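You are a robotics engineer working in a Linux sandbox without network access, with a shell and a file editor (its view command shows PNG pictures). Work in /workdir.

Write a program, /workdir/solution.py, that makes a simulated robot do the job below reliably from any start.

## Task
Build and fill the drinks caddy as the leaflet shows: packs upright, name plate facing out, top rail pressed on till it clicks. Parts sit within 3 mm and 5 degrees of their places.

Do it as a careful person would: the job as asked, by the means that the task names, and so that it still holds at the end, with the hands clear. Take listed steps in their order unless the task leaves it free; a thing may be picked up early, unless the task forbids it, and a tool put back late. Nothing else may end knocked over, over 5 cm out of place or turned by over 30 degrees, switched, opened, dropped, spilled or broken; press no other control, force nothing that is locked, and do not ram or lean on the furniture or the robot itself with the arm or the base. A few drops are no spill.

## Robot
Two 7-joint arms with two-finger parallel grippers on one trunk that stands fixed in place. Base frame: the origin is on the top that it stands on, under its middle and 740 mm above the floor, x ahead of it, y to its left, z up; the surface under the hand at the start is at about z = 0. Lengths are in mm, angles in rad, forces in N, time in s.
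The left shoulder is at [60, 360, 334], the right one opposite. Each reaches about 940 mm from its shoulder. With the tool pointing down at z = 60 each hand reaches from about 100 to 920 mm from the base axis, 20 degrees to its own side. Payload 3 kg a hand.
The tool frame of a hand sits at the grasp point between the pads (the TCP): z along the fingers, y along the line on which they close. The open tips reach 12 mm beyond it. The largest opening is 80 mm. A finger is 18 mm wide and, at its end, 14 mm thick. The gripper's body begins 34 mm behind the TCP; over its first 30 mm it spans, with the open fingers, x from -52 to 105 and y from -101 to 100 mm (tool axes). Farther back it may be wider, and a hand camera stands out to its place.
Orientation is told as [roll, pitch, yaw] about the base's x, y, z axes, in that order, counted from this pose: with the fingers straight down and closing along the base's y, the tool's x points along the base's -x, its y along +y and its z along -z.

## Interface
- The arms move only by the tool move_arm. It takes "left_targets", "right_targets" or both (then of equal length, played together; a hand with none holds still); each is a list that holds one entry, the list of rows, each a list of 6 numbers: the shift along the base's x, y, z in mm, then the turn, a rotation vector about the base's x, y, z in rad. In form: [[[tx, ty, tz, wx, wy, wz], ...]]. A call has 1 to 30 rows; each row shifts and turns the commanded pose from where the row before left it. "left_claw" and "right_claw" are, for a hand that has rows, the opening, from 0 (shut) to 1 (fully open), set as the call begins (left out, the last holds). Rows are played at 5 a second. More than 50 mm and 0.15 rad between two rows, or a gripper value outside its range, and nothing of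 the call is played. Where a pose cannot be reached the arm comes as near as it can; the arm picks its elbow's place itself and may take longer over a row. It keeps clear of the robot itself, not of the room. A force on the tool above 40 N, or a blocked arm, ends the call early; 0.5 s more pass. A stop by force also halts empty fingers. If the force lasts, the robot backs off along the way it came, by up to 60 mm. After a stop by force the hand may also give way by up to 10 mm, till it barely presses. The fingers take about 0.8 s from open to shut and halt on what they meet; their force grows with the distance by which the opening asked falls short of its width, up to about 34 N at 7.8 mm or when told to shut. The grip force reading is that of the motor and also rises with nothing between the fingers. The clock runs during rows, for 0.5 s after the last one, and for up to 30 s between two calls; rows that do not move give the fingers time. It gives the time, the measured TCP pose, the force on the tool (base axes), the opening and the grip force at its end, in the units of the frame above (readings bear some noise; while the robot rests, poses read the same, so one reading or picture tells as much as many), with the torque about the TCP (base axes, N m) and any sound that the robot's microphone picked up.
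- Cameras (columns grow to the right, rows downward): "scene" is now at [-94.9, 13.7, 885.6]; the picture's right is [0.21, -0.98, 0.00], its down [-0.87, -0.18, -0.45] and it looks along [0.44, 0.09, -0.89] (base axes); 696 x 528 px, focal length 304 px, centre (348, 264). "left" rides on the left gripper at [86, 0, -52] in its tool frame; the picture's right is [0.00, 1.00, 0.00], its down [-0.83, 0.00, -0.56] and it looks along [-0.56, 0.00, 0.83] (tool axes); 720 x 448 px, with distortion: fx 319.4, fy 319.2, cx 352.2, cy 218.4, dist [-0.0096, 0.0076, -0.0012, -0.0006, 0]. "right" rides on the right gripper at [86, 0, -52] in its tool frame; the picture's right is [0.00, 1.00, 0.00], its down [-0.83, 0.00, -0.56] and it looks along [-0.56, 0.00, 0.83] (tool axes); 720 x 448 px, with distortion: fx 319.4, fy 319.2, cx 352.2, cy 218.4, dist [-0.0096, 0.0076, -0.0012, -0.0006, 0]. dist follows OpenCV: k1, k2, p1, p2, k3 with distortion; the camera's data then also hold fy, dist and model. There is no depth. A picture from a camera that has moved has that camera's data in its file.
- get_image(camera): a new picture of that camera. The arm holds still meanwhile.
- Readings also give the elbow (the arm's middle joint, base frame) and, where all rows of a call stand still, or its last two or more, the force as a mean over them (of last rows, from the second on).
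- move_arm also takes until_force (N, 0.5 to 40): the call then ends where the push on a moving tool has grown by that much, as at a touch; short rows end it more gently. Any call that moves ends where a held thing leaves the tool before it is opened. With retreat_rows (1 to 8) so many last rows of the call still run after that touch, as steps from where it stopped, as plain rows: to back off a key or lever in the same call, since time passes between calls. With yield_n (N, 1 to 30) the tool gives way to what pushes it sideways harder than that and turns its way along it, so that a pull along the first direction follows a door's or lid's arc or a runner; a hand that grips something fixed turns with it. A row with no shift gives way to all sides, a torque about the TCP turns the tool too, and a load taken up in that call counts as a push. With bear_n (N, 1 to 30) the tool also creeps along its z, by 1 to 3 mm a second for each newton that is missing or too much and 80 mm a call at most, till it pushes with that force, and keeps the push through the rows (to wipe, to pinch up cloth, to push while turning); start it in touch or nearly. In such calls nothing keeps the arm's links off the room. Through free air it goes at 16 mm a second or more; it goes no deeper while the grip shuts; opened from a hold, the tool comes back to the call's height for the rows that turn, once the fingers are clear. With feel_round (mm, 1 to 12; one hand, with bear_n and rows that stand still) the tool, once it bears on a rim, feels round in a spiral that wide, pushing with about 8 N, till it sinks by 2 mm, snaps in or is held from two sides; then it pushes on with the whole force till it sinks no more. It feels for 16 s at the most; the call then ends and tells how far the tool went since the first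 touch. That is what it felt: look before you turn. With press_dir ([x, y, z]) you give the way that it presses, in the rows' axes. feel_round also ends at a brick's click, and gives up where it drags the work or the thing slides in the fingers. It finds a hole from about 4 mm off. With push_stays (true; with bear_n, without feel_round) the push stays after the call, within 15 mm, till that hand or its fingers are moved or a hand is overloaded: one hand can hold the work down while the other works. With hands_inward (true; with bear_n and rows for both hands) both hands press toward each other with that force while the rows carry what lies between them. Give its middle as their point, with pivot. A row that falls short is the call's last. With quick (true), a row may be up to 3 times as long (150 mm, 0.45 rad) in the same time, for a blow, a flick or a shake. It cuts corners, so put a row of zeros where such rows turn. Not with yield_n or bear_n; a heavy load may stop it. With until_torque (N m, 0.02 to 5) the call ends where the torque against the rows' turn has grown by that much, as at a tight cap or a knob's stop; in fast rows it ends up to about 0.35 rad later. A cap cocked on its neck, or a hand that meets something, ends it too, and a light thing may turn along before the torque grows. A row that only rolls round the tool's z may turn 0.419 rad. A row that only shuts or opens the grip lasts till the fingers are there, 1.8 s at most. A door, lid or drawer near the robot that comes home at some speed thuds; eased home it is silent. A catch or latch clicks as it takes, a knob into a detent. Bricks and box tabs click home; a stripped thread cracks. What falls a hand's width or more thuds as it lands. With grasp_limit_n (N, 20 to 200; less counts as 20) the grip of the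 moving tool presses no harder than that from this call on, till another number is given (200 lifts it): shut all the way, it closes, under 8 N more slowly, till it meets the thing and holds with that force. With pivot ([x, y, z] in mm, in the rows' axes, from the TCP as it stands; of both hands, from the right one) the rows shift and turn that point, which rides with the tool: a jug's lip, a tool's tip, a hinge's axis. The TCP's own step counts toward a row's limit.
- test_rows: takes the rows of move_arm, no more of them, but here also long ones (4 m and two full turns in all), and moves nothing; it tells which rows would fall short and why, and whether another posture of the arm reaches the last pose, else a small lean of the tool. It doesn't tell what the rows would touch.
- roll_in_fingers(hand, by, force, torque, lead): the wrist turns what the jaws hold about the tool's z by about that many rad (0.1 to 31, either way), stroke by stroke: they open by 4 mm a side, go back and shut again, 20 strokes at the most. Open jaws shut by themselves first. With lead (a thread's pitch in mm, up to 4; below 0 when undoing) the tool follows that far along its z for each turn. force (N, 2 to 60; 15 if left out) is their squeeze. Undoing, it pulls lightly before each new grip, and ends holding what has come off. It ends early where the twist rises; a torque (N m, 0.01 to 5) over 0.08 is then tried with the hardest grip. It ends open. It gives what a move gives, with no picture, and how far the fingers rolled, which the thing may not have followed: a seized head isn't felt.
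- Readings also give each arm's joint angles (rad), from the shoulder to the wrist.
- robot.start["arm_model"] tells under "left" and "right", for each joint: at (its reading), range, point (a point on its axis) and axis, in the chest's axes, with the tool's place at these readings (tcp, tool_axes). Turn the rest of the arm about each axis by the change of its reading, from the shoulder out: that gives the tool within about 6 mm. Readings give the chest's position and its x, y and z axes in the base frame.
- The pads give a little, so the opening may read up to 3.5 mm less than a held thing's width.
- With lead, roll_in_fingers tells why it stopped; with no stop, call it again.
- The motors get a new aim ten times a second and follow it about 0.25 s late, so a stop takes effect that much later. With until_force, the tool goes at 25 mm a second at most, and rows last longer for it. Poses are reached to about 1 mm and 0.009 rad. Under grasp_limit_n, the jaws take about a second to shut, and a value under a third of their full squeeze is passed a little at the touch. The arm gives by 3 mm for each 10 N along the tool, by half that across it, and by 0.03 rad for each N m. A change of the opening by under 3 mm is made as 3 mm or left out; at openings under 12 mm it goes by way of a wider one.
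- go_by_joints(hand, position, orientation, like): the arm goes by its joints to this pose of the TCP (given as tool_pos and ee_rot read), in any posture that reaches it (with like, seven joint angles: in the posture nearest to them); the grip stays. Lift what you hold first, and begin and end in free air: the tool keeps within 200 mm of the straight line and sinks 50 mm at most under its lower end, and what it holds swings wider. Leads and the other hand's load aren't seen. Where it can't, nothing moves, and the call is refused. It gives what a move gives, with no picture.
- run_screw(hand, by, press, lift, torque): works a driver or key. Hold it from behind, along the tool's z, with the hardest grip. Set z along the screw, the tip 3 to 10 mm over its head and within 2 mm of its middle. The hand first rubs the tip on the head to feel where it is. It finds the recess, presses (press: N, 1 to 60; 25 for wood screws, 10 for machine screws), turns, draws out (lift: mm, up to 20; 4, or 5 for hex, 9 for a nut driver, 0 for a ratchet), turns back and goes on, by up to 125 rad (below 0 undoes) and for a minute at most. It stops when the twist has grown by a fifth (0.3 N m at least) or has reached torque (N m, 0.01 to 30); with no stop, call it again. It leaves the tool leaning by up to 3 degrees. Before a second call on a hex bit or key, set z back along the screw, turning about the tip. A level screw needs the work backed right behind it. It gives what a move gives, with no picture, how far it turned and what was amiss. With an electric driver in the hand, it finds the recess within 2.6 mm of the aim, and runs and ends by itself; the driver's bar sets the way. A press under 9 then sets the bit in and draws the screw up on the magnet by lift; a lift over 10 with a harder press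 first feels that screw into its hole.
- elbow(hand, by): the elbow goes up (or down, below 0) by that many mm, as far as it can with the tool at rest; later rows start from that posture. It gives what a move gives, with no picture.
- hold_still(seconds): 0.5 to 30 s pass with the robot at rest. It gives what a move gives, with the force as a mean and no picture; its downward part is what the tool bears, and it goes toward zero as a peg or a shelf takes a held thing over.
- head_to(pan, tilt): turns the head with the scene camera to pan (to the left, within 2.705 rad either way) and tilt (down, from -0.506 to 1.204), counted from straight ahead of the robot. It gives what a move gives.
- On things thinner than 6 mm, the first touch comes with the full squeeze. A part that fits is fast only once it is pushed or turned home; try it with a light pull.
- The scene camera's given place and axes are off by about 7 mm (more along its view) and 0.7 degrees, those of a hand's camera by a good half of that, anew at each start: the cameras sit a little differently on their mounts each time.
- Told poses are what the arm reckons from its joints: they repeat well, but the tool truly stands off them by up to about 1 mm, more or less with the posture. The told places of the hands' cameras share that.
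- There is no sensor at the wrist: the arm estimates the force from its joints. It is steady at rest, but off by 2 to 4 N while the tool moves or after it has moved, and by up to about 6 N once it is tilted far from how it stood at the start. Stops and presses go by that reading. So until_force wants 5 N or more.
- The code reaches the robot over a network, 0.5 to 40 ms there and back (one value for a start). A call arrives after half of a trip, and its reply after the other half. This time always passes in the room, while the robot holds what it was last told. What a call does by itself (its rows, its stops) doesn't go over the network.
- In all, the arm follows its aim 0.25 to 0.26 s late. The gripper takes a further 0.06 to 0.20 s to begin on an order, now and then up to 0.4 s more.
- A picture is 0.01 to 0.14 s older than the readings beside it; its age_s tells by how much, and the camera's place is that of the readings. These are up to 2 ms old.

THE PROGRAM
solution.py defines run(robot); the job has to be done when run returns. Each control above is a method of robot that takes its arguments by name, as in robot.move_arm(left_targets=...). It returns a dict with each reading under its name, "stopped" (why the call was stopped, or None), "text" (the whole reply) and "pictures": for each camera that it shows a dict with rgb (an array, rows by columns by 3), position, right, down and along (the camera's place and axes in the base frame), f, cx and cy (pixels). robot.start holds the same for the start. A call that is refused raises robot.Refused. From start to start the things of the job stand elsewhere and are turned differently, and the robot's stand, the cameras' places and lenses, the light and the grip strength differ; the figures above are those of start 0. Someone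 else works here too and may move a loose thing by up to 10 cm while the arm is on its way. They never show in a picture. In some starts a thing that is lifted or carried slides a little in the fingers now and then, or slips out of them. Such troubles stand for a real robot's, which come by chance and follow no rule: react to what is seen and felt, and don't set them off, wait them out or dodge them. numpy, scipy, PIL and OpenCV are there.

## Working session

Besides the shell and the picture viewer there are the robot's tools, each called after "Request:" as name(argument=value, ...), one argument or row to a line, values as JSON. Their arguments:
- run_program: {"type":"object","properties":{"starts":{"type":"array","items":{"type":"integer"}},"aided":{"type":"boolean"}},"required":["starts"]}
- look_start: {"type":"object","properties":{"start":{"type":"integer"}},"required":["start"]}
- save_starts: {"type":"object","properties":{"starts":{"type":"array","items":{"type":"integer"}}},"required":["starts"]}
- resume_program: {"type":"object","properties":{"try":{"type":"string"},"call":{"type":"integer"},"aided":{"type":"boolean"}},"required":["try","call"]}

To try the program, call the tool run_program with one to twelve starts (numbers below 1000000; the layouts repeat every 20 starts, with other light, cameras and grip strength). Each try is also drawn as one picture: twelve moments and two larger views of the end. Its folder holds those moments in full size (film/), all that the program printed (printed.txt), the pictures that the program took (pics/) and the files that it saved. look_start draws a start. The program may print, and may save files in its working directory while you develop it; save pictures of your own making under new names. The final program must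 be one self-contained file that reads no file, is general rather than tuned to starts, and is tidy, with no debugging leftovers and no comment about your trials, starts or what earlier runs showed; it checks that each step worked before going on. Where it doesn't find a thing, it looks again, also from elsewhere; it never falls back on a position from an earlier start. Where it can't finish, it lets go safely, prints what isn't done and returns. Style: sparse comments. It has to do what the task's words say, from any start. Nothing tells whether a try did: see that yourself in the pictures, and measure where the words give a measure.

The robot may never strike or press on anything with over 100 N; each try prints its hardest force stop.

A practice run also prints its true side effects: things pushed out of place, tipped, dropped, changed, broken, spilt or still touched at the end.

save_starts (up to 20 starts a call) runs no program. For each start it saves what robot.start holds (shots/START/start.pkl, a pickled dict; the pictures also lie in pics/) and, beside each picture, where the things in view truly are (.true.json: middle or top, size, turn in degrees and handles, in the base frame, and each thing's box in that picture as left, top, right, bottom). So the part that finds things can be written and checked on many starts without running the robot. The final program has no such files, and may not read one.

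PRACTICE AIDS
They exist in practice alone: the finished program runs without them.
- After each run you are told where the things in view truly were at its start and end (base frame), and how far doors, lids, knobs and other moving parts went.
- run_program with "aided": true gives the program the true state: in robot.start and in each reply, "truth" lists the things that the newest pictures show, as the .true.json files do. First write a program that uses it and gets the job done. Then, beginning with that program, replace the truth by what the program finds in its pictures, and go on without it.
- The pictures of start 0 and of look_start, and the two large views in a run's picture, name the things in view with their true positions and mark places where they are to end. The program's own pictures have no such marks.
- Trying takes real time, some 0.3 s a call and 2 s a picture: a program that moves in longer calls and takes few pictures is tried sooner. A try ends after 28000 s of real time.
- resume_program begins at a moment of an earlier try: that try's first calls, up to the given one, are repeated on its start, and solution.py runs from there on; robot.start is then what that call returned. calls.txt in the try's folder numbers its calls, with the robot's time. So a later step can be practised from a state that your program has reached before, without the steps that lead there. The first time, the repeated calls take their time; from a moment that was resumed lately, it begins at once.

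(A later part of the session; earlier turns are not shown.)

View /workdir/v/sc0.png

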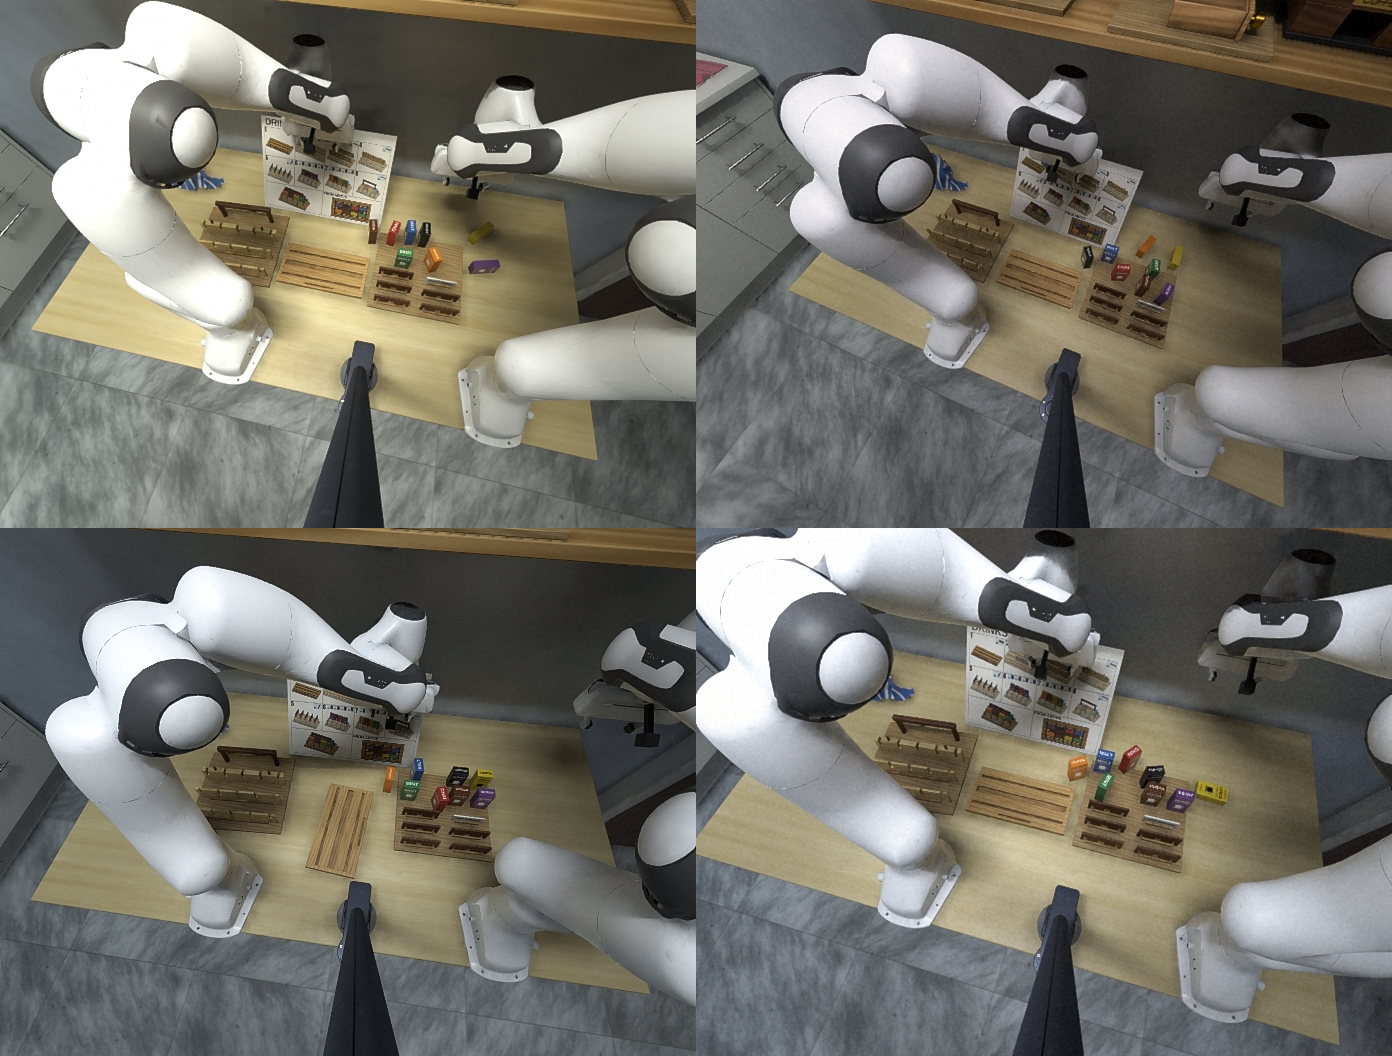

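View /workdir/v/sc1.png

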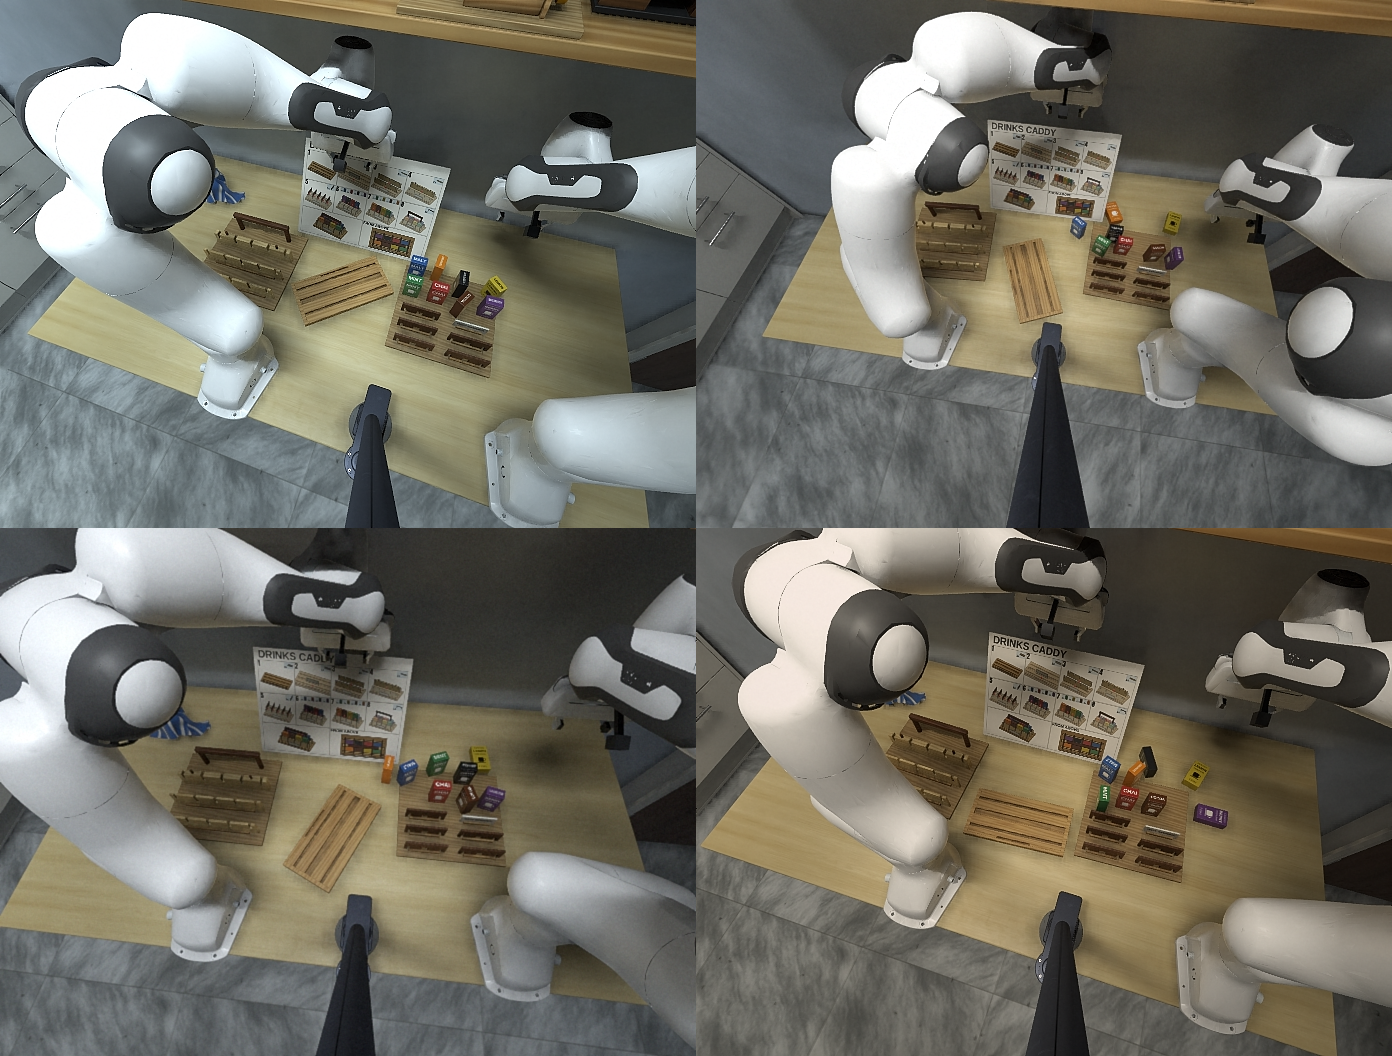

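View /workdir/v/sc2.png

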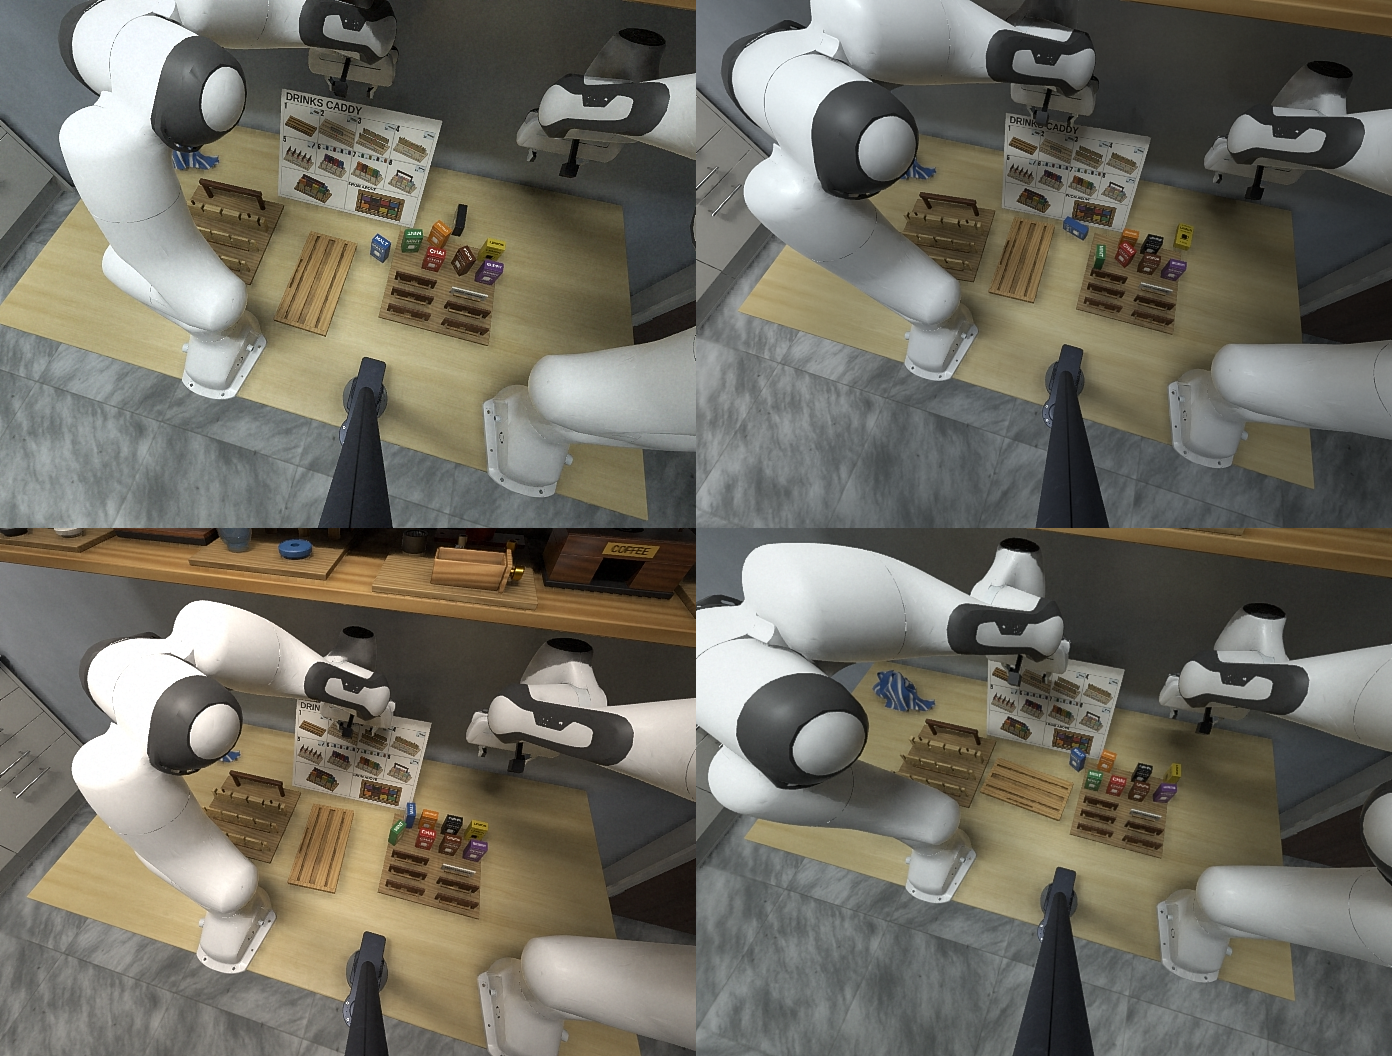

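```bash
cd /workdir; python3 -c "
import json,pickle
for s in range(12,20):
    d={}
    for c in ['scene','left','right']:
        for t in json.load(open(f'shots/{s}/pics/000_{c}.true.json'))['things']:
            d[(t['name'],tuple(t['centre']))]=t
    print('---',s)
    for t in d.values():
        if t['name'] in('dark divider','long side'): continue
        print('  ',t['name'],t['centre'],t['yaw'],t['tilt'])
for s in range(20):
    d=pickle.load(open(f'shots/{s}/start.pkl','rb'))
    print(s,d['left_tool_pos'],d['left_ee_rot'],d['right_tool_pos'],d['right_ee_rot'],d['text'].split('\n')[-1], d['pictures']['scene']['position'],d['pictures']['scene']['f'],d['pictures']['left']['f'],d['pictures']['right']['f'], d['arm_model']['left']['point'][0], d['text'].split('\n')[-3])
"
```

```text
--- 12
   caddy base [236.0, 184.0, 9.0] -161.0 0
   thick middle wall [359.0, 495.0, 44.0] -96.0 0
   name plate [318.0, -195.0, 27.0] -90.0 0
   orange drink pack [537.0, -61.0, 15.0] -67.0 89
   cocoa drink pack [380.0, -161.0, 51.0] -90.0 0
   lemon drink pack [448.0, -330.0, 23.0] 68.0 90
   mint drink pack [399.0, -7.0, 51.0] 75.0 0
   berry drink pack [380.0, -233.0, 51.0] -90.0 0
   coffee drink pack [465.0, -178.0, 51.0] 2.0 0
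--- 13
   caddy base [293.0, 187.0, 9.0] 6.0 0
   thick middle wall [364.0, 486.0, 44.0] -95.0 0
   name plate [318.0, -195.0, 27.0] -90.0 0
   orange drink pack [271.0, 74.0, 22.0] 12.0 77
   cocoa drink pack [380.0, -141.0, 51.0] 176.0 0
   lemon drink pack [446.0, -233.0, 51.0] -90.0 0
   mint drink pack [407.0, 10.0, 51.0] 92.0 0
   berry drink pack [390.0, -247.0, 51.0] 43.0 0
   coffee drink pack [375.0, -67.0, 51.0] 158.0 0
--- 14
   caddy base [298.0, 180.0, 9.0] -88.0 0
   thick middle wall [373.0, 485.0, 44.0] -90.0 0
   name plate [318.0, -195.0, 27.0] -90.0 0
   orange drink pack [466.0, -189.0, 51.0] -65.0 0
   cocoa drink pack [412.0, -150.0, 51.0] -94.0 0
   lemon drink pack [468.0, -252.0, 51.0] 25.0 0
   mint drink pack [380.0, -17.0, 51.0] -90.0 0
   berry drink pack [408.0, -255.0, 51.0] 104.0 0
   coffee drink pack [419.0, 47.0, 41.0] 91.0 0
--- 15
   caddy base [293.0, 180.0, 9.0] -90.0 0
   thick middle wall [366.0, 504.0, 44.0] -91.0 0
   name plate [318.0, -195.0, 27.0] -90.0 0
   orange drink pack [446.0, -89.0, 51.0] -90.0 0
   cocoa drink pack [367.0, -95.0, 51.0] -4.0 0
   lemon drink pack [446.0, -233.0, 51.0] -90.0 0
   mint drink pack [366.0, -24.0, 51.0] -25.0 0
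   berry drink pack [380.0, -233.0, 51.0] -90.0 0
   coffee drink pack [358.0, -153.0, 51.0] -3.0 0
--- 16
   caddy base [274.0, 189.0, 9.0] -165.0 0
   thick middle wall [359.0, 519.0, 44.0] -85.0 0
   name plate [319.0, -197.0, 27.0] -88.0 0
   orange drink pack [443.0, -87.0, 51.0] -88.0 0
   cocoa drink pack [369.0, -201.0, 51.0] 171.0 0
   lemon drink pack [544.0, -210.0, 23.0] 117.0 90
   mint drink pack [375.0, -17.0, 51.0] -88.0 0
   berry drink pack [396.0, -261.0, 51.0] -89.0 0
   coffee drink pack [445.0, -159.0, 51.0] -88.0 0
   chai drink pack [367.0, -145.0, 51.0] 86.0 0
--- 17
   caddy base [298.0, 159.0, 9.0] 179.0 0
   thick middle wall [366.0, 472.0, 44.0] -89.0 0
   name plate [318.0, -195.0, 27.0] -90.0 0
   orange drink pack [446.0, -89.0, 51.0] -90.0 0
   cocoa drink pack [380.0, -161.0, 51.0] -90.0 0
   lemon drink pack [501.0, -329.0, 13.0] -160.0 90
   mint drink pack [365.0, -22.0, 51.0] -31.0 0
   berry drink pack [369.0, -264.0, 51.0] 134.0 0
   coffee drink pack [446.0, -161.0, 51.0] -90.0 0
--- 18
   caddy base [258.0, 92.0, 9.0] -31.0 0
   thick middle wall [366.0, 396.0, 44.0] -86.0 0
   name plate [318.0, -295.0, 27.0] -90.0 0
   orange drink pack [446.0, -189.0, 51.0] -90.0 0
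   cocoa drink pack [380.0, -261.0, 51.0] -90.0 0
   lemon drink pack [444.0, -437.0, 23.0] 75.0 90
   mint drink pack [403.0, -93.0, 51.0] 80.0 0
   berry drink pack [380.0, -333.0, 51.0] -90.0 0
   coffee drink pack [531.0, -295.0, 13.0] 67.0 90
--- 19
   caddy base [305.0, 182.0, 9.0] 83.0 0
   thick middle wall [368.0, 491.0, 44.0] -87.0 0
   name plate [318.0, -195.0, 27.0] -90.0 0
   orange drink pack [380.0, -81.0, 51.0] -2.0 0
   cocoa drink pack [380.0, -161.0, 51.0] -90.0 0
   lemon drink pack [433.0, -331.0, 23.0] 86.0 90
   mint drink pack [380.0, -17.0, 51.0] -90.0 0
   berry drink pack [376.0, -258.0, 51.0] -59.0 0
   coffee drink pack [446.0, -161.0, 51.0] -90.0 0
0 [585.6, 238.8, 244.1] [0.0, 0.0, 0.003] [515.0, -184.2, 251.8] [0.0, 0.0, 0.002] head pan, tilt: [0.208, 1.103] [-94.9  13.7 885.6] 304.5 319.4 319.4 [60.0, 360.0, 0.0] chest position: [0.0, -0.1, 334.1]
1 [513.8, 200.4, 289.2] [0.0, 0.0, 0.0] [577.6, -283.9, 263.6] [0.0, 0.0, 0.0] head pan, tilt: [0.391, 1.079] [-96.8  26.1 887.3] 276.9 319.4 319.4 [60.0, 360.0, 0.0] chest position: [0.2, 0.0, 334.0]
2 [484.7, -23.1, 254.3] [0.0, 0.0, 0.0] [430.3, -500.4, 350.9] [-0.001, 0.002, -0.004] head pan, tilt: [0.138, 1.08] [-92.4   9.4 887.1] 317.3 319.4 319.4 [60.0, 360.0, 0.0] chest position: [-0.1, 0.1, 334.2]
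3 [535.4, 161.7, 269.9] [0.002, 0.0, 0.0] [621.0, -266.4, 258.1] [0.0, 0.0, 0.0] head pan, tilt: [0.262, 1.089] [-94.7  17.5 886.5] 351.6 319.4 319.4 [60.0, 360.0, 0.0] chest position: [-0.0, -0.1, 334.1]
4 [540.2, 218.9, 304.7] [0.0, -0.002, 0.0] [537.4, -224.5, 243.1] [0.0, 0.0, 0.0] head pan, tilt: [0.312, 1.021] [-90.9  22.3 891.4] 329.2 319.4 319.4 [60.0, 360.0, 0.0] chest position: [0.0, -0.1, 334.2]
5 [658.8, 47.4, 311.1] [0.0, 0.0, 0.002] [384.8, -442.9, 252.6] [0.005, -0.002, -0.005] head pan, tilt: [0.145, 1.15] [-97.8   9.1 882.6] 281.7 319.4 319.4 [60.0, 360.0, 0.0] chest position: [-0.0, 0.0, 333.7]
6 [583.3, 84.3, 307.3] [0.0, 0.0, 0.002] [404.1, -411.4, 331.3] [0.0, 0.0, 0.0] head pan, tilt: [0.11, 1.093] [-93.1   7.4 886.3] 342.5 319.4 319.4 [60.0, 360.0, 0.0] chest position: [-0.2, 0.1, 334.0]
7 [607.6, 191.5, 338.8] [-0.001, 0.0, 0.0] [527.4, -256.0, 308.3] [0.0, 0.0, 0.0] head pan, tilt: [0.293, 1.089] [-95.2  19.4 886.6] 346.0 319.4 319.4 [60.0, 360.0, 0.0] chest position: [-0.0, -0.1, 334.1]
8 [654.4, 212.0, 298.3] [0.0, 0.0, 0.0] [589.7, -287.3, 262.5] [0.0, -0.002, 0.002] head pan, tilt: [0.276, 1.108] [-96.3  18.  885.3] 361.0 319.4 319.4 [60.0, 360.0, 0.0] chest position: [-0.0, 0.0, 333.9]
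9 [567.8, 190.9, 338.2] [0.0, 0.0, 0.0] [540.5, -295.4, 276.0] [0.0, 0.0, -0.002] head pan, tilt: [0.265, 1.1] [-95.6  17.4 885.8] 312.2 319.4 319.4 [60.0, 360.0, 0.0] chest position: [0.2, -0.2, 334.0]
10 [568.4, 177.1, 261.6] [0.0, 0.002, 0.002] [503.3, -208.6, 324.7] [0.0, 0.0, 0.0] head pan, tilt: [0.274, 0.953] [-85.6  20.9 896.5] 312.1 319.4 319.4 [60.0, 360.0, 0.0] chest position: [0.1, 0.0, 333.9]
11 [479.0, 213.8, 331.6] [0.002, 0.002, 0.0] [500.7, -224.8, 276.3] [0.0, 0.0, 0.0] head pan, tilt: [0.26, 1.103] [-95.7  17.1 885.6] 298.2 319.4 319.4 [60.0, 360.0, 0.0] chest position: [0.0, 0.1, 334.2]
12 [579.4, 157.5, 322.5] [0.0, 0.0, 0.002] [558.7, -292.6, 281.9] [0.005, 0.001, -0.005] head pan, tilt: [0.239, 1.122] [-96.7  15.4 884.4] 340.5 319.4 319.4 [60.0, 360.0, 0.0] chest position: [-0.0, 0.2, 334.2]
13 [536.1, 253.5, 273.8] [0.0, 0.0, -0.002] [523.2, -253.8, 277.4] [0.0, 0.002, 0.0] head pan, tilt: [0.314, 1.033] [-91.7  22.1 890.5] 300.3 319.4 319.4 [60.0, 360.0, 0.0] chest position: [-0.0, 0.1, 334.2]
14 [531.1, 177.0, 275.3] [0.0, 0.002, 0.0] [543.6, -292.1, 259.8] [0.0, 0.0, 0.0] head pan, tilt: [0.339, 1.091] [-96.3  22.5 886.5] 350.2 319.4 319.4 [60.0, 360.0, 0.0] chest position: [-0.1, -0.1, 334.1]
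15 [577.2, 240.2, 338.7] [0.0, 0.001, 0.001] [479.2, -222.3, 288.2] [0.0, 0.0, 0.002] head pan, tilt: [0.276, 1.042] [-91.6  19.3 889.8] 260.9 319.4 319.4 [60.0, 360.0, 0.0] chest position: [0.2, 0.2, 333.9]
16 [511.6, 227.2, 243.1] [0.0, 0.0, 0.0] [545.0, -268.2, 244.3] [-0.002, 0.0, 0.003] head pan, tilt: [0.257, 1.101] [-95.5  16.9 885.8] 308.8 319.4 319.4 [60.0, 360.0, 0.0] chest position: [0.0, 0.1, 333.8]
17 [643.5, 171.9, 324.0] [0.0, 0.0, 0.002] [576.8, -373.7, 344.8] [0.0, 0.0, 0.0] head pan, tilt: [0.349, 0.942] [-86.7  26.6 897.4] 303.7 319.4 319.4 [60.0, 360.0, 0.0] chest position: [-0.0, -0.0, 333.9]
18 [628.8, 3.5, 287.2] [-0.003, -0.002, 0.0] [445.0, -513.5, 351.6] [0.0, 0.0, 0.0] head pan, tilt: [0.115, 1.133] [-96.2   7.4 883.7] 301.3 319.4 319.4 [60.0, 360.0, 0.0] chest position: [0.0, -0.1, 334.0]
19 [611.9, 267.0, 297.3] [0.0, -0.002, 0.002] [601.6, -300.9, 267.5] [0.0, 0.0, -0.002] head pan, tilt: [0.251, 0.935] [-84.1  19.4 897.9] 331.4 319.4 319.4 [60.0, 360.0, 0.0] chest position: [0.0, 0.0, 334.1]
```

Request:
look_start(
  start=13,
)

```text
time_s: 0.0
left_tool_pos: [536.1, 253.5, 273.8]
left_ee_rot: [0.0, 0.0, -0.002]
left_force: [0.0, 0.0, 0.0]
left_torque: [0.0, 0.0, 0.0]
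left_width: 80.0
left_finger_force: 0.1
left_joint angles: [0.134, -0.105, 0.084, 2.353, 0.01, 0.894, 0.209]
left_elbow: [106.9, 347.0, 657.1]
right_tool_pos: [523.2, -253.8, 277.4]
right_ee_rot: [0.0, 0.002, 0.0]
right_force: [0.0, 0.0, 0.0]
right_torque: [0.0, 0.0, 0.0]
right_width: 80.0
right_finger_force: 0.1
right_joint angles: [0.141, -0.147, 0.082, 2.388, 0.016, 0.901, 0.213]
right_elbow: [93.8, -347.9, 658.9]
chest position: [-0.0, 0.1, 334.2]
chest axes: [[1.0, 0.0, 0.0], [0.0, 1.0, 0.0], [0.0, 0.0, 1.0]]
head pan, tilt: [0.314, 1.033]
pictures: runs/002_start13/pics/000_scene.png, runs/002_start13/pics/000_right.png, runs/002_start13/pics/000_left.png
```

View /workdir/runs/002_start13/pics/000_scene.png

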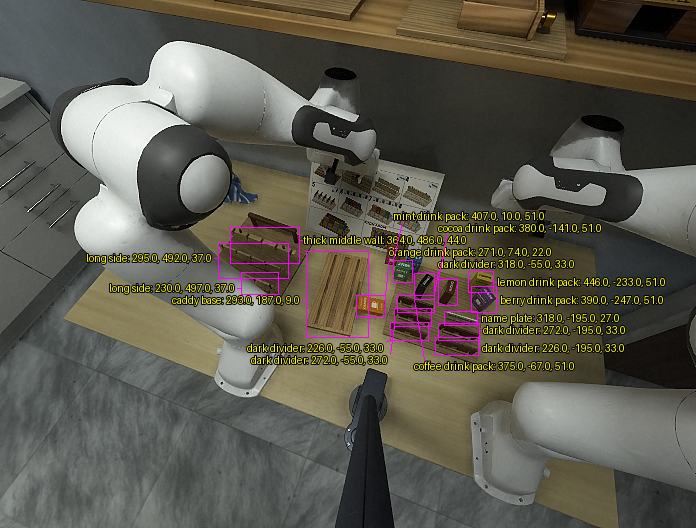

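View /workdir/runs/002_start13/pics/000_left.png

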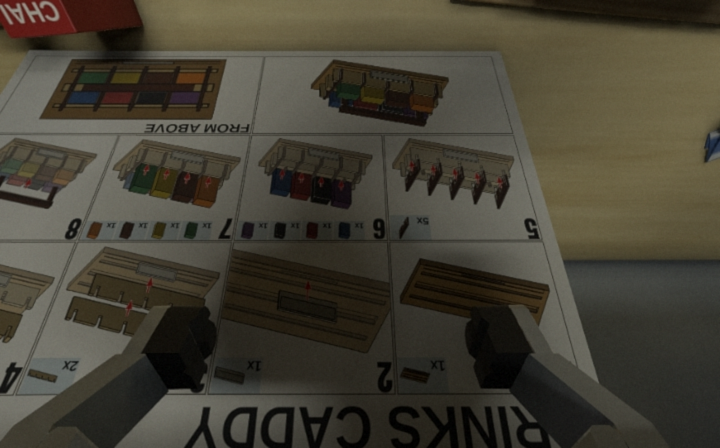

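```bash
cd /workdir; python3 -c "
from PIL import Image
import pickle, numpy as np
M=Image.new('RGB',(480*4,299*5))
for i in range(20):
    d=pickle.load(open(f'shots/{i}/start.pkl','rb'))
    a=d['pictures']['left']['rgb'].astype(float)
    a=np.clip(a*230/np.percentile(a,97),0,255).astype(np.uint8)
    M.paste(Image.fromarray(a).rotate(180).resize((480,299),Image.LANCZOS),((i%4)*480,(i//4)*299))
M.save('v/left.png')
"
```

```text
(no output)
```

View /workdir/v/left.png

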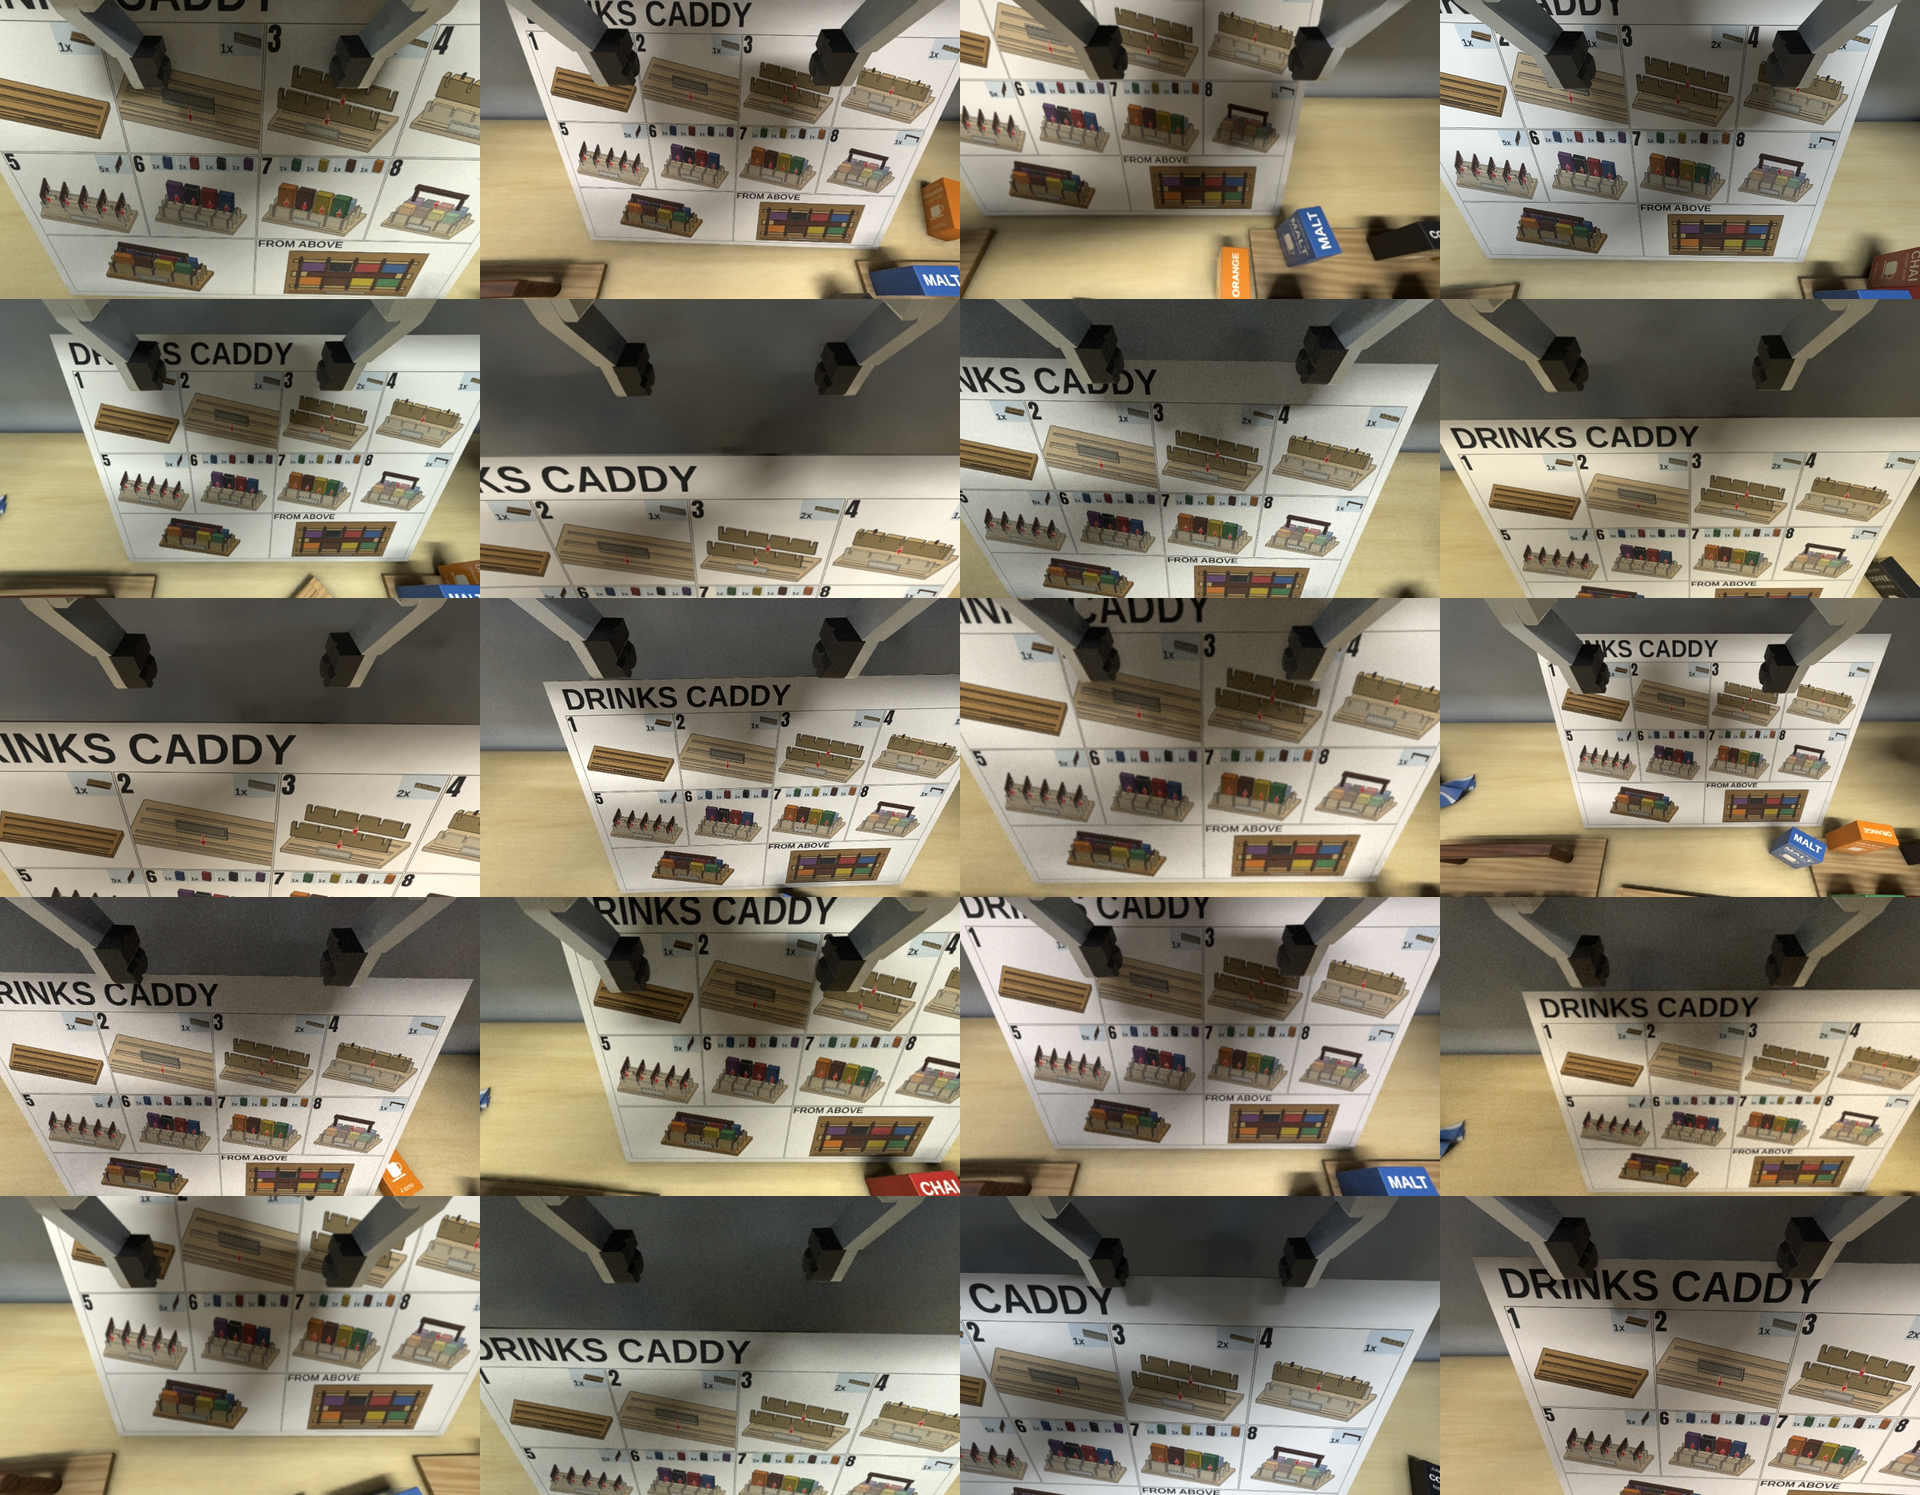

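```bash
cd /workdir; mkdir -p dev; cat > dev/mot0.py <<'EOF'
import numpy as np, time
from scipy.spatial.transform import Rotation as Rot
R0=np.diag([-1.,1,-1])
def rpy(r,p,y): return Rot.from_euler('xyz',[r,p,y]).as_matrix()@R0
class B:
    def __init__(s,robot):
        s.r=robot; s.last=robot.start
    def pose(s,h):
        return np.array(s.last[h+'_tool_pos']), rpy(*s.last[h+'_ee_rot'])
    def go(s,h,p,R,claw=None,step=45,**kw):
        p0,Ra=s.pose(h)
        d=np.array(p,float)-p0; w=Rot.from_matrix(R@Ra.T).as_rotvec()
        n=int(max(1,np.ceil(np.linalg.norm(d)/step),np.ceil(np.linalg.norm(w)/0.14)))
        rows=[list(d/n)+list(w/n)]*n
        while rows:
            a={h+'_targets':[rows[:30]]}; rows=rows[30:]
            if claw is not None: a[h+'_claw']=claw
            s.last=s.r.move_arm(**a,**kw)
        print(h,'want',np.round(p,1),'got',s.last[h+'_tool_pos'],s.last[h+'_ee_rot'],s.last['stopped'],s.last[h+'_force'],'t',s.last['time_s'],list(s.last.get('pictures',{}).keys()))
        return s.last
    def pic(s,c):
        r=s.r.get_image(camera=c)
        return r
EOF
cat dev/mot0.py > solution.py; cat >> solution.py <<'EOF'
def run(robot):
    b=B(robot)
    print([m for m in dir(robot) if not m.startswith('_')])
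    r=b.go('left',[430,230,330],rpy(0,0,0)); print(r['text'])
    r=b.pic('left'); print(r['text'], r.keys())
    b.go('left',[420,200,260],rpy(0,-0.4,0)); b.pic('left')
    for y in (320,230,140,60):
        b.go('left',[470,y,190],rpy(0,-0.3,0)); b.pic('left')
    for y in (60,140,230,320):
        b.go('left',[450,y,110],rpy(0,-0.2,0)); b.pic('left')
    b.go('left',[330,200,250],rpy(0,0,0))
    b.go('left',[300,171,200],rpy(0,0.55,0)); b.pic('left')
    b.go('left',[260,171,120],rpy(0,0,0)); b.pic('left')
    b.go('left',[250,171,60],rpy(0,0,0)); b.pic('left')
    b.go('left',[250,260,60],rpy(0,0,0)); b.pic('left')
    b.go('left',[294,120,120],rpy(0,0,1.57)); b.pic('left')
    b.go('left',[294,50,60],rpy(0,0,1.57)); b.pic('left')
    b.go('left',[294,200,200],rpy(0,0,0))
    b.go('left',[260,470,200],rpy(0,0,0)); b.pic('left')
    b.go('left',[200,470,120],rpy(0,0,0)); b.pic('left')
    b.go('left',[330,470,150],rpy(0,0,0)); b.pic('left')
    b.go('left',[400,470,150],rpy(0,-0.3,0)); b.pic('left')
    b.go('left',[340,470,220],rpy(0,0.55,0)); b.pic('left')
    b.go('left',[340,380,180],rpy(0,0,1.57)); b.pic('left')
    b.go('right',[330,-120,220],rpy(0,0,0)); b.pic('right')
    b.go('right',[220,-120,130],rpy(0,0,0)); b.pic('right')
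    b.go('right',[280,-195,90],rpy(0,0,0)); b.pic('right')
    b.go('right',[330,-120,250],rpy(0,0.55,0)); b.pic('right')
    b.go('right',[420,-300,140],rpy(0,0,0)); b.pic('right')
    b.go('right',[300,-250,150],rpy(0,0,1.57)); b.pic('right')
    b.go('right',[350,-195,150],rpy(0,0,2.6)); b.pic('right')
    b.pic('scene')
EOF
```

```text
(no output)
```

Request:
run_program(
  starts=[0],
  aided=true,
)

```text
start 0: the program ran to its end; ended at 44 s after 61 calls; force stops 0; side effects: none; picture: runs/003_start0/film.png
truly, at the start (base frame, mm): caddy base middle [294.0, 171.0, 9.0], turned -90.0 degrees; long side middle [228.0, 467.0, 37.0], turned -87.0 degrees; long side middle [293.0, 470.0, 37.0], turned -87.0 degrees; thick middle wall middle [363.0, 474.0, 44.0], turned -87.0 degrees; dark divider middle [226.0, -55.0, 33.0], turned 0.0 degrees; dark divider middle [226.0, -195.0, 33.0], turned 0.0 degrees; dark divider middle [272.0, -55.0, 33.0], turned 0.0 degrees; dark divider middle [272.0, -195.0, 33.0], turned 0.0 degrees; dark divider middle [318.0, -55.0, 33.0], turned 0.0 degrees; name plate middle [318.0, -195.0, 27.0], turned -90.0 degrees; orange drink pack middle [377.0, -160.0, 51.0], turned -152.0 degrees; cocoa drink pack middle [447.0, 41.0, 41.0], turned -169.0 degrees; lemon drink pack middle [529.0, -315.0, 23.0], turned 56.0 degrees; mint drink pack middle [364.0, -71.0, 51.0], turned -89.0 degrees; berry drink pack middle [402.0, -327.0, 23.0], turned 105.0 degrees; coffee drink pack middle [463.0, -125.0, 51.0], turned 5.0 degrees
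truly, at the end (base frame, mm): caddy base middle [294.0, 171.0, 9.0], turned -90.0 degrees; long side middle [228.0, 467.0, 37.0], turned -87.0 degrees; long side middle [293.0, 470.0, 37.0], turned -87.0 degrees; thick middle wall middle [363.0, 474.0, 44.0], turned -87.0 degrees; dark divider middle [226.0, -55.0, 33.0], turned 0.0 degrees; dark divider middle [226.0, -195.0, 33.0], turned 0.0 degrees; dark divider middle [272.0, -55.0, 33.0], turned 0.0 degrees; dark divider middle [272.0, -195.0, 33.0], turned 0.0 degrees; dark divider middle [318.0, -55.0, 33.0], turned 0.0 degrees; name plate middle [318.0, -195.0, 27.0], turned -90.0 degrees; orange drink pack middle [377.0, -160.0, 51.0], turned -152.0 degrees; cocoa drink pack middle [447.0, 41.0, 41.0], turned -169.0 degrees; mint drink pack middle [364.0, -71.0, 51.0], turned -89.0 degrees; berry drink pack middle [402.0, -327.0, 23.0], turned 105.0 degrees; coffee drink pack middle [463.0, -125.0, 51.0], turned 5.0 degrees; chai drink pack middle [448.0, -27.0, 51.0], turned -13.0 degrees
10] got [449.5, 140.0, 110.5] [-0.005, -0.197, -0.005] None [1.1, -0.4, 0.5] t 9.2 []
left want [450 230 110] got [450.0, 230.4, 109.0] [-0.005, -0.197, 0.005] None [-0.9, 0.2, -0.3] t 10.3 []
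left want [450 320 110] got [449.8, 319.4, 110.0] [0.007, -0.205, 0.002] None [0.5, -0.3, -0.4] t 11.5 []
left want [330 200 250] got [329.8, 200.0, 250.2] [-0.004, -0.002, 0.004] None [0.1, -0.3, 0.2] t 13.4 []
left want [300 171 200] got [300.0, 171.4, 200.4] [0.0, 0.555, -0.009] None [0.8, -0.7, 0.9] t 14.7 []
left want [260 171 120] got [260.7, 171.4, 120.6] [-0.003, -0.002, 0.002] None [-0.6, -0.6, 1.4] t 16.3 []
left want [250 171  60] got [250.4, 170.7, 59.4] [0.0, 0.004, 0.002] None [0.7, -0.8, 1.1] t 17.4 []
left want [250 260  60] got [250.2, 218.8, 59.3] [0.005, 0.0, 0.002] None [0.1, -0.7, 0.8] t 18.7 []
left want [294 120 120] got [294.6, 120.4, 120.4] [-0.002, -0.002, 1.571] None [1.1, 0.3, 0.3] t 21.9 []
left want [294  50  60] got [294.0, 49.7, 59.8] [-0.002, -0.002, 1.569] None [0.1, -0.3, 1.4] t 23.0 []
left want [294 200 200] got [294.1, 200.1, 200.2] [-0.002, 0.007, -0.001] None [0.4, -0.9, 1.6] t 25.9 []
left want [260 470 200] got [286.2, 269.3, 201.3] [0.0, 0.0, -0.004] None [0.0, -0.7, 0.5] t 27.2 []
left want [200 470 120] got [285.8, 270.3, 200.0] [0.0, 0.003, -0.002] None [0.0, -1.4, 2.1] t 27.9 []
left want [330 470 150] got [285.9, 270.2, 200.1] [0.0, 0.002, -0.002] None [-0.1, -1.3, 2.0] t 28.7 []
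left want [400 470 150] got [285.9, 270.2, 200.1] [0.0, 0.002, -0.002] None [0.0, -1.4, 2.1] t 29.4 []
left want [340 470 220] got [285.9, 270.2, 200.1] [0.0, 0.002, -0.002] None [0.0, -1.5, 2.0] t 30.2 []
left want [340 380 180] got [285.8, 270.2, 200.1] [0.0, 0.002, -0.002] None [0.0, -1.4, 2.0] t 30.9 []
right want [ 330 -120  220] got [329.0, -119.9, 219.7] [-0.002, -0.005, 0.0] None [0.1, -2.2, 2.1] t 32.4 []
right want [ 220 -120  130] got [220.9, -120.4, 130.7] [0.0, 0.0, 0.0] None [0.4, 0.7, 0.4] t 34.0 []
right want [ 280 -195   90] got [279.5, -194.5, 90.0] [0.004, 0.007, -0.002] None [0.1, 1.1, 0.2] t 35.2 []
right want [ 330 -120  250] got [330.3, -119.9, 249.7] [-0.004, 0.543, 0.0] None [-0.4, 0.2, -1.4] t 36.7 []
right want [ 420 -300  140] got [419.6, -300.0, 139.8] [0.008, 0.007, 0.0] None [0.2, 0.1, 1.4] t 38.5 []
right want [ 300 -250  150] got [300.2, -249.4, 149.1] [-0.005, 0.0, 1.576] None [0.6, -0.6, 0.3] t 41.4 []
right want [ 350 -195  150] got [349.1, -195.4, 150.6] [0.0, -0.005, 2.599] None [-0.4, -2.0, 0.0] t 43.5 []
```

```bash
cd /workdir; ls runs/003_start0 runs/003_start0/pics | head -100; head -c 3500 runs/003_start0/printed.txt; cat runs/003_start0/calls.txt | head -40
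```

```text
runs/003_start0:
calls.txt
film
film.png
pics
printed.txt
solution.py

runs/003_start0/pics:
000_left.json
000_left.png
000_right.json
000_right.png
000_scene.json
000_scene.png
002_left.json
002_left.png
004_left.json
004_left.png
006_left.json
006_left.png
009_left.json
009_left.png
011_left.json
011_left.png
013_left.json
013_left.png
015_left.json
015_left.png
017_left.json
017_left.png
020_left.json
020_left.png
022_left.json
022_left.png
025_left.json
025_left.png
028_left.json
028_left.png
030_left.json
030_left.png
032_left.json
032_left.png
035_left.json
035_left.png
037_left.json
037_left.png
041_left.json
041_left.png
043_left.json
043_left.png
045_left.json
045_left.png
047_left.json
047_left.png
049_left.json
049_left.png
051_left.json
051_left.png
054_right.json
054_right.png
056_right.json
056_right.png
058_right.json
058_right.png
060_right.json
060_right.png
063_right.json
063_right.png
065_right.json
065_right.png
068_right.json
068_right.png
069_scene.json
069_scene.png
['Refused', 'start']
left want [430 230 330] got [430.1, 229.8, 330.4] [0.0, -0.003, 0.004] None [0.8, 0.3, 0.6] t 1.5 []
time_s: 1.5
left_tool_pos: [430.1, 229.8, 330.4]
left_ee_rot: [0.0, -0.003, 0.004]
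left_force: [0.8, 0.3, 0.6]
left_torque: [-0.12, 0.16, -0.05]
left_width: 80.1
left_finger_force: 0.0
left_joint angles: [0.211, -0.48, 0.12, 2.557, 0.063, 1.059, 0.29]
left_elbow: [-14.0, 366.1, 652.0]
right_tool_pos: [514.9, -184.0, 251.7]
right_ee_rot: [0.0, 0.0, 0.002]
right_force: [-0.1, -0.1, -0.2]
right_torque: [0.0, 0.05, -0.04]
right_width: 80.1
right_finger_force: 0.0
right_joint angles: [0.272, -0.073, 0.096, 2.379, 0.009, 0.836, 0.361]
right_elbow: [115.1, -336.1, 655.1]
left joints allow a turn about the tool's z of: [4.887, -2.618]
chest position: [-0.1, -0.1, 334.1]
chest axes: [[1.0, 0.0002, 0.0], [-0.0002, 1.0, 0.0], [0.0, 0.0, 1.0]]
head pan, tilt: [0.208, 1.103]
taken dict_keys(['stopped', 'text', 'taken', 'truth', 'pictures'])
left want [420 200 260] got [420.4, 199.7, 259.7] [0.007, -0.398, -0.002] None [-0.2, 0.1, -0.8] t 2.6 []
left want [470 320 190] got [468.9, 321.3, 190.6] [-0.005, -0.298, -0.004] None [0.6, -0.3, 1.3] t 4.2 []
left want [470 230 190] got [470.3, 228.6, 189.6] [0.002, -0.3, 0.002] None [1.6, 0.0, 0.4] t 5.3 []
left want [470 140 190] got [470.1, 140.8, 189.8] [0.002, -0.3, 0.002] None [0.8, -0.5, 0.0] t 6.2 []
left want [470  60 190] got [470.2, 59.7, 190.1] [0.0, -0.3, 0.0] None [-0.1, -0.2, 1.4] t 7.3 []
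left want [450  60 110] got [450.1, 60.1, 110.0] [0.0, -0.206, -0.004] None [1.0, -0.7, 1.4] t 8.2 []
left want [450 140 110] got [449.5, 140.0, 110.5] [-0.005, -0.197, -0.005] None [1.1, -0.4, 0.5] t 9.2 []
left want [450 230 110] got [450.0, 230.4, 109.0] [-0.005, -0.197, 0.005] None [-0.9, 0.2, -0.3] t 10.3 []
left want [450 320 110] got [449.8, 319.4, 110.0] [0.007, -0.205, 0.002] None [0.5, -0.3, -0.4] t 11.5 []
left want [330 200 250] got [329.8, 200.0, 250.2] [-0.004, -0.002, 0.004] None [0.1, -0.3, 0.2] t 13.4 []
left want [300 171 200] got [300.0, 171.4, 200.4] [0.0, 0.555, -0.009] None [0.8, -0.7, 0.9] t 14.7 []
left want [260 171 120] got [260.7, 171.4, 120.6] [-0.003, -0.002, 0.002] None [-0.6, -0.6, 1.4] t 16.3 []
left want [250 171  60] got [250.4, 170.7, 59.4] [0.0, 0.004, 0.002] None [0.7, -0.8, 1.1] t 17.4 []
left want [250 260  60] got [250.2, 218.8, 59.3] [0.005, 0.0, 0.002] None [0.1, -0.7, 0.8] t 18.7 []
left want [294 120 120] got [294.6, 120.4, 120.4] [-0.002, -0.002, 1.571] None [1.1, 0.3, 0.3] t 21.9 []
left want [294  50  60] got [294.0, 49.7, 59.8] [-0.002, -0.002, 1.569] None [0.1, -0.3, 1.4] t 23.0 []
left want [294 200 200] got [294.1, 200.1, 200.2] [-0.002, 0.007, -0.001] None [0.4, -0.9, 1.6] t 25.9 []
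left want [260 470 200] got [286.2, 269.3, 201.3] [0.0, 0.0, -0.004] None [0.0, -0.7, 0.5] t 27.2 []
left want [200 470 120] got [285.8, 270.3, 200.0] [0.0, 0.003, -0.002] None [0.0, -1.4, 2.1] t 27.9 []
left want [330 470 150] got [285.9, 270.2, 200.1] [0.0, 0.002, -0.002] None [-0.1, -1.3, 2.0] t 28.7 []
left want [400 470 150] got [285.9, 270.2, 200.1] [0.0, 0.002, -0.002] None [0.0, -1.4, 2.1] t 29.4 []
left want [340 470 220] got [285.9, 270.2, 200.1] [0.0, 0.002, -0.002] None [0.0, -1.5, 2.0] t 30.2 []
left want [340 380 180] got [285.8, 270.2, 200.1] [0.0, 0.002, -0.002] None [0.0, -1.4, 2.0] t 30.9 []
right want [ 330 -120  220] got [329.0, -119.9, 219.7] [-0.002, -0.005, 0.0] None [0.1, -2.2, 2.1] t 32.4 []
right want [ 220 -120  130] got [220.9, -120.1 1.5 s move_arm
2 1.5 s get_image
3 2.6 s move_arm
4 2.7 s get_image
5 4.2 s move_arm
6 4.2 s get_image
7 5.3 s move_arm
8 5.3 s get_image
9 6.2 s move_arm
10 6.2 s get_image
11 7.3 s move_arm
12 7.3 s get_image
13 8.2 s move_arm
14 8.3 s get_image
15 9.2 s move_arm
16 9.2 s get_image
17 10.3 s move_arm
18 10.3 s get_image
19 11.5 s move_arm
20 11.5 s get_image
21 13.4 s move_arm
22 14.7 s move_arm
23 14.7 s get_image
24 16.3 s move_arm
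25 16.3 s get_image
26 17.4 s move_arm
27 17.4 s get_image
28 18.7 s move_arm
29 18.7 s get_image
30 21.9 s move_arm
31 21.9 s get_image
32 23.0 s move_arm
33 23.0 s get_image
34 25.9 s move_arm
35 27.2 s move_arm
36 27.2 s get_image
37 27.9 s move_arm
38 28.0 s get_image
39 28.7 s move_arm
40 28.7 s get_image
```

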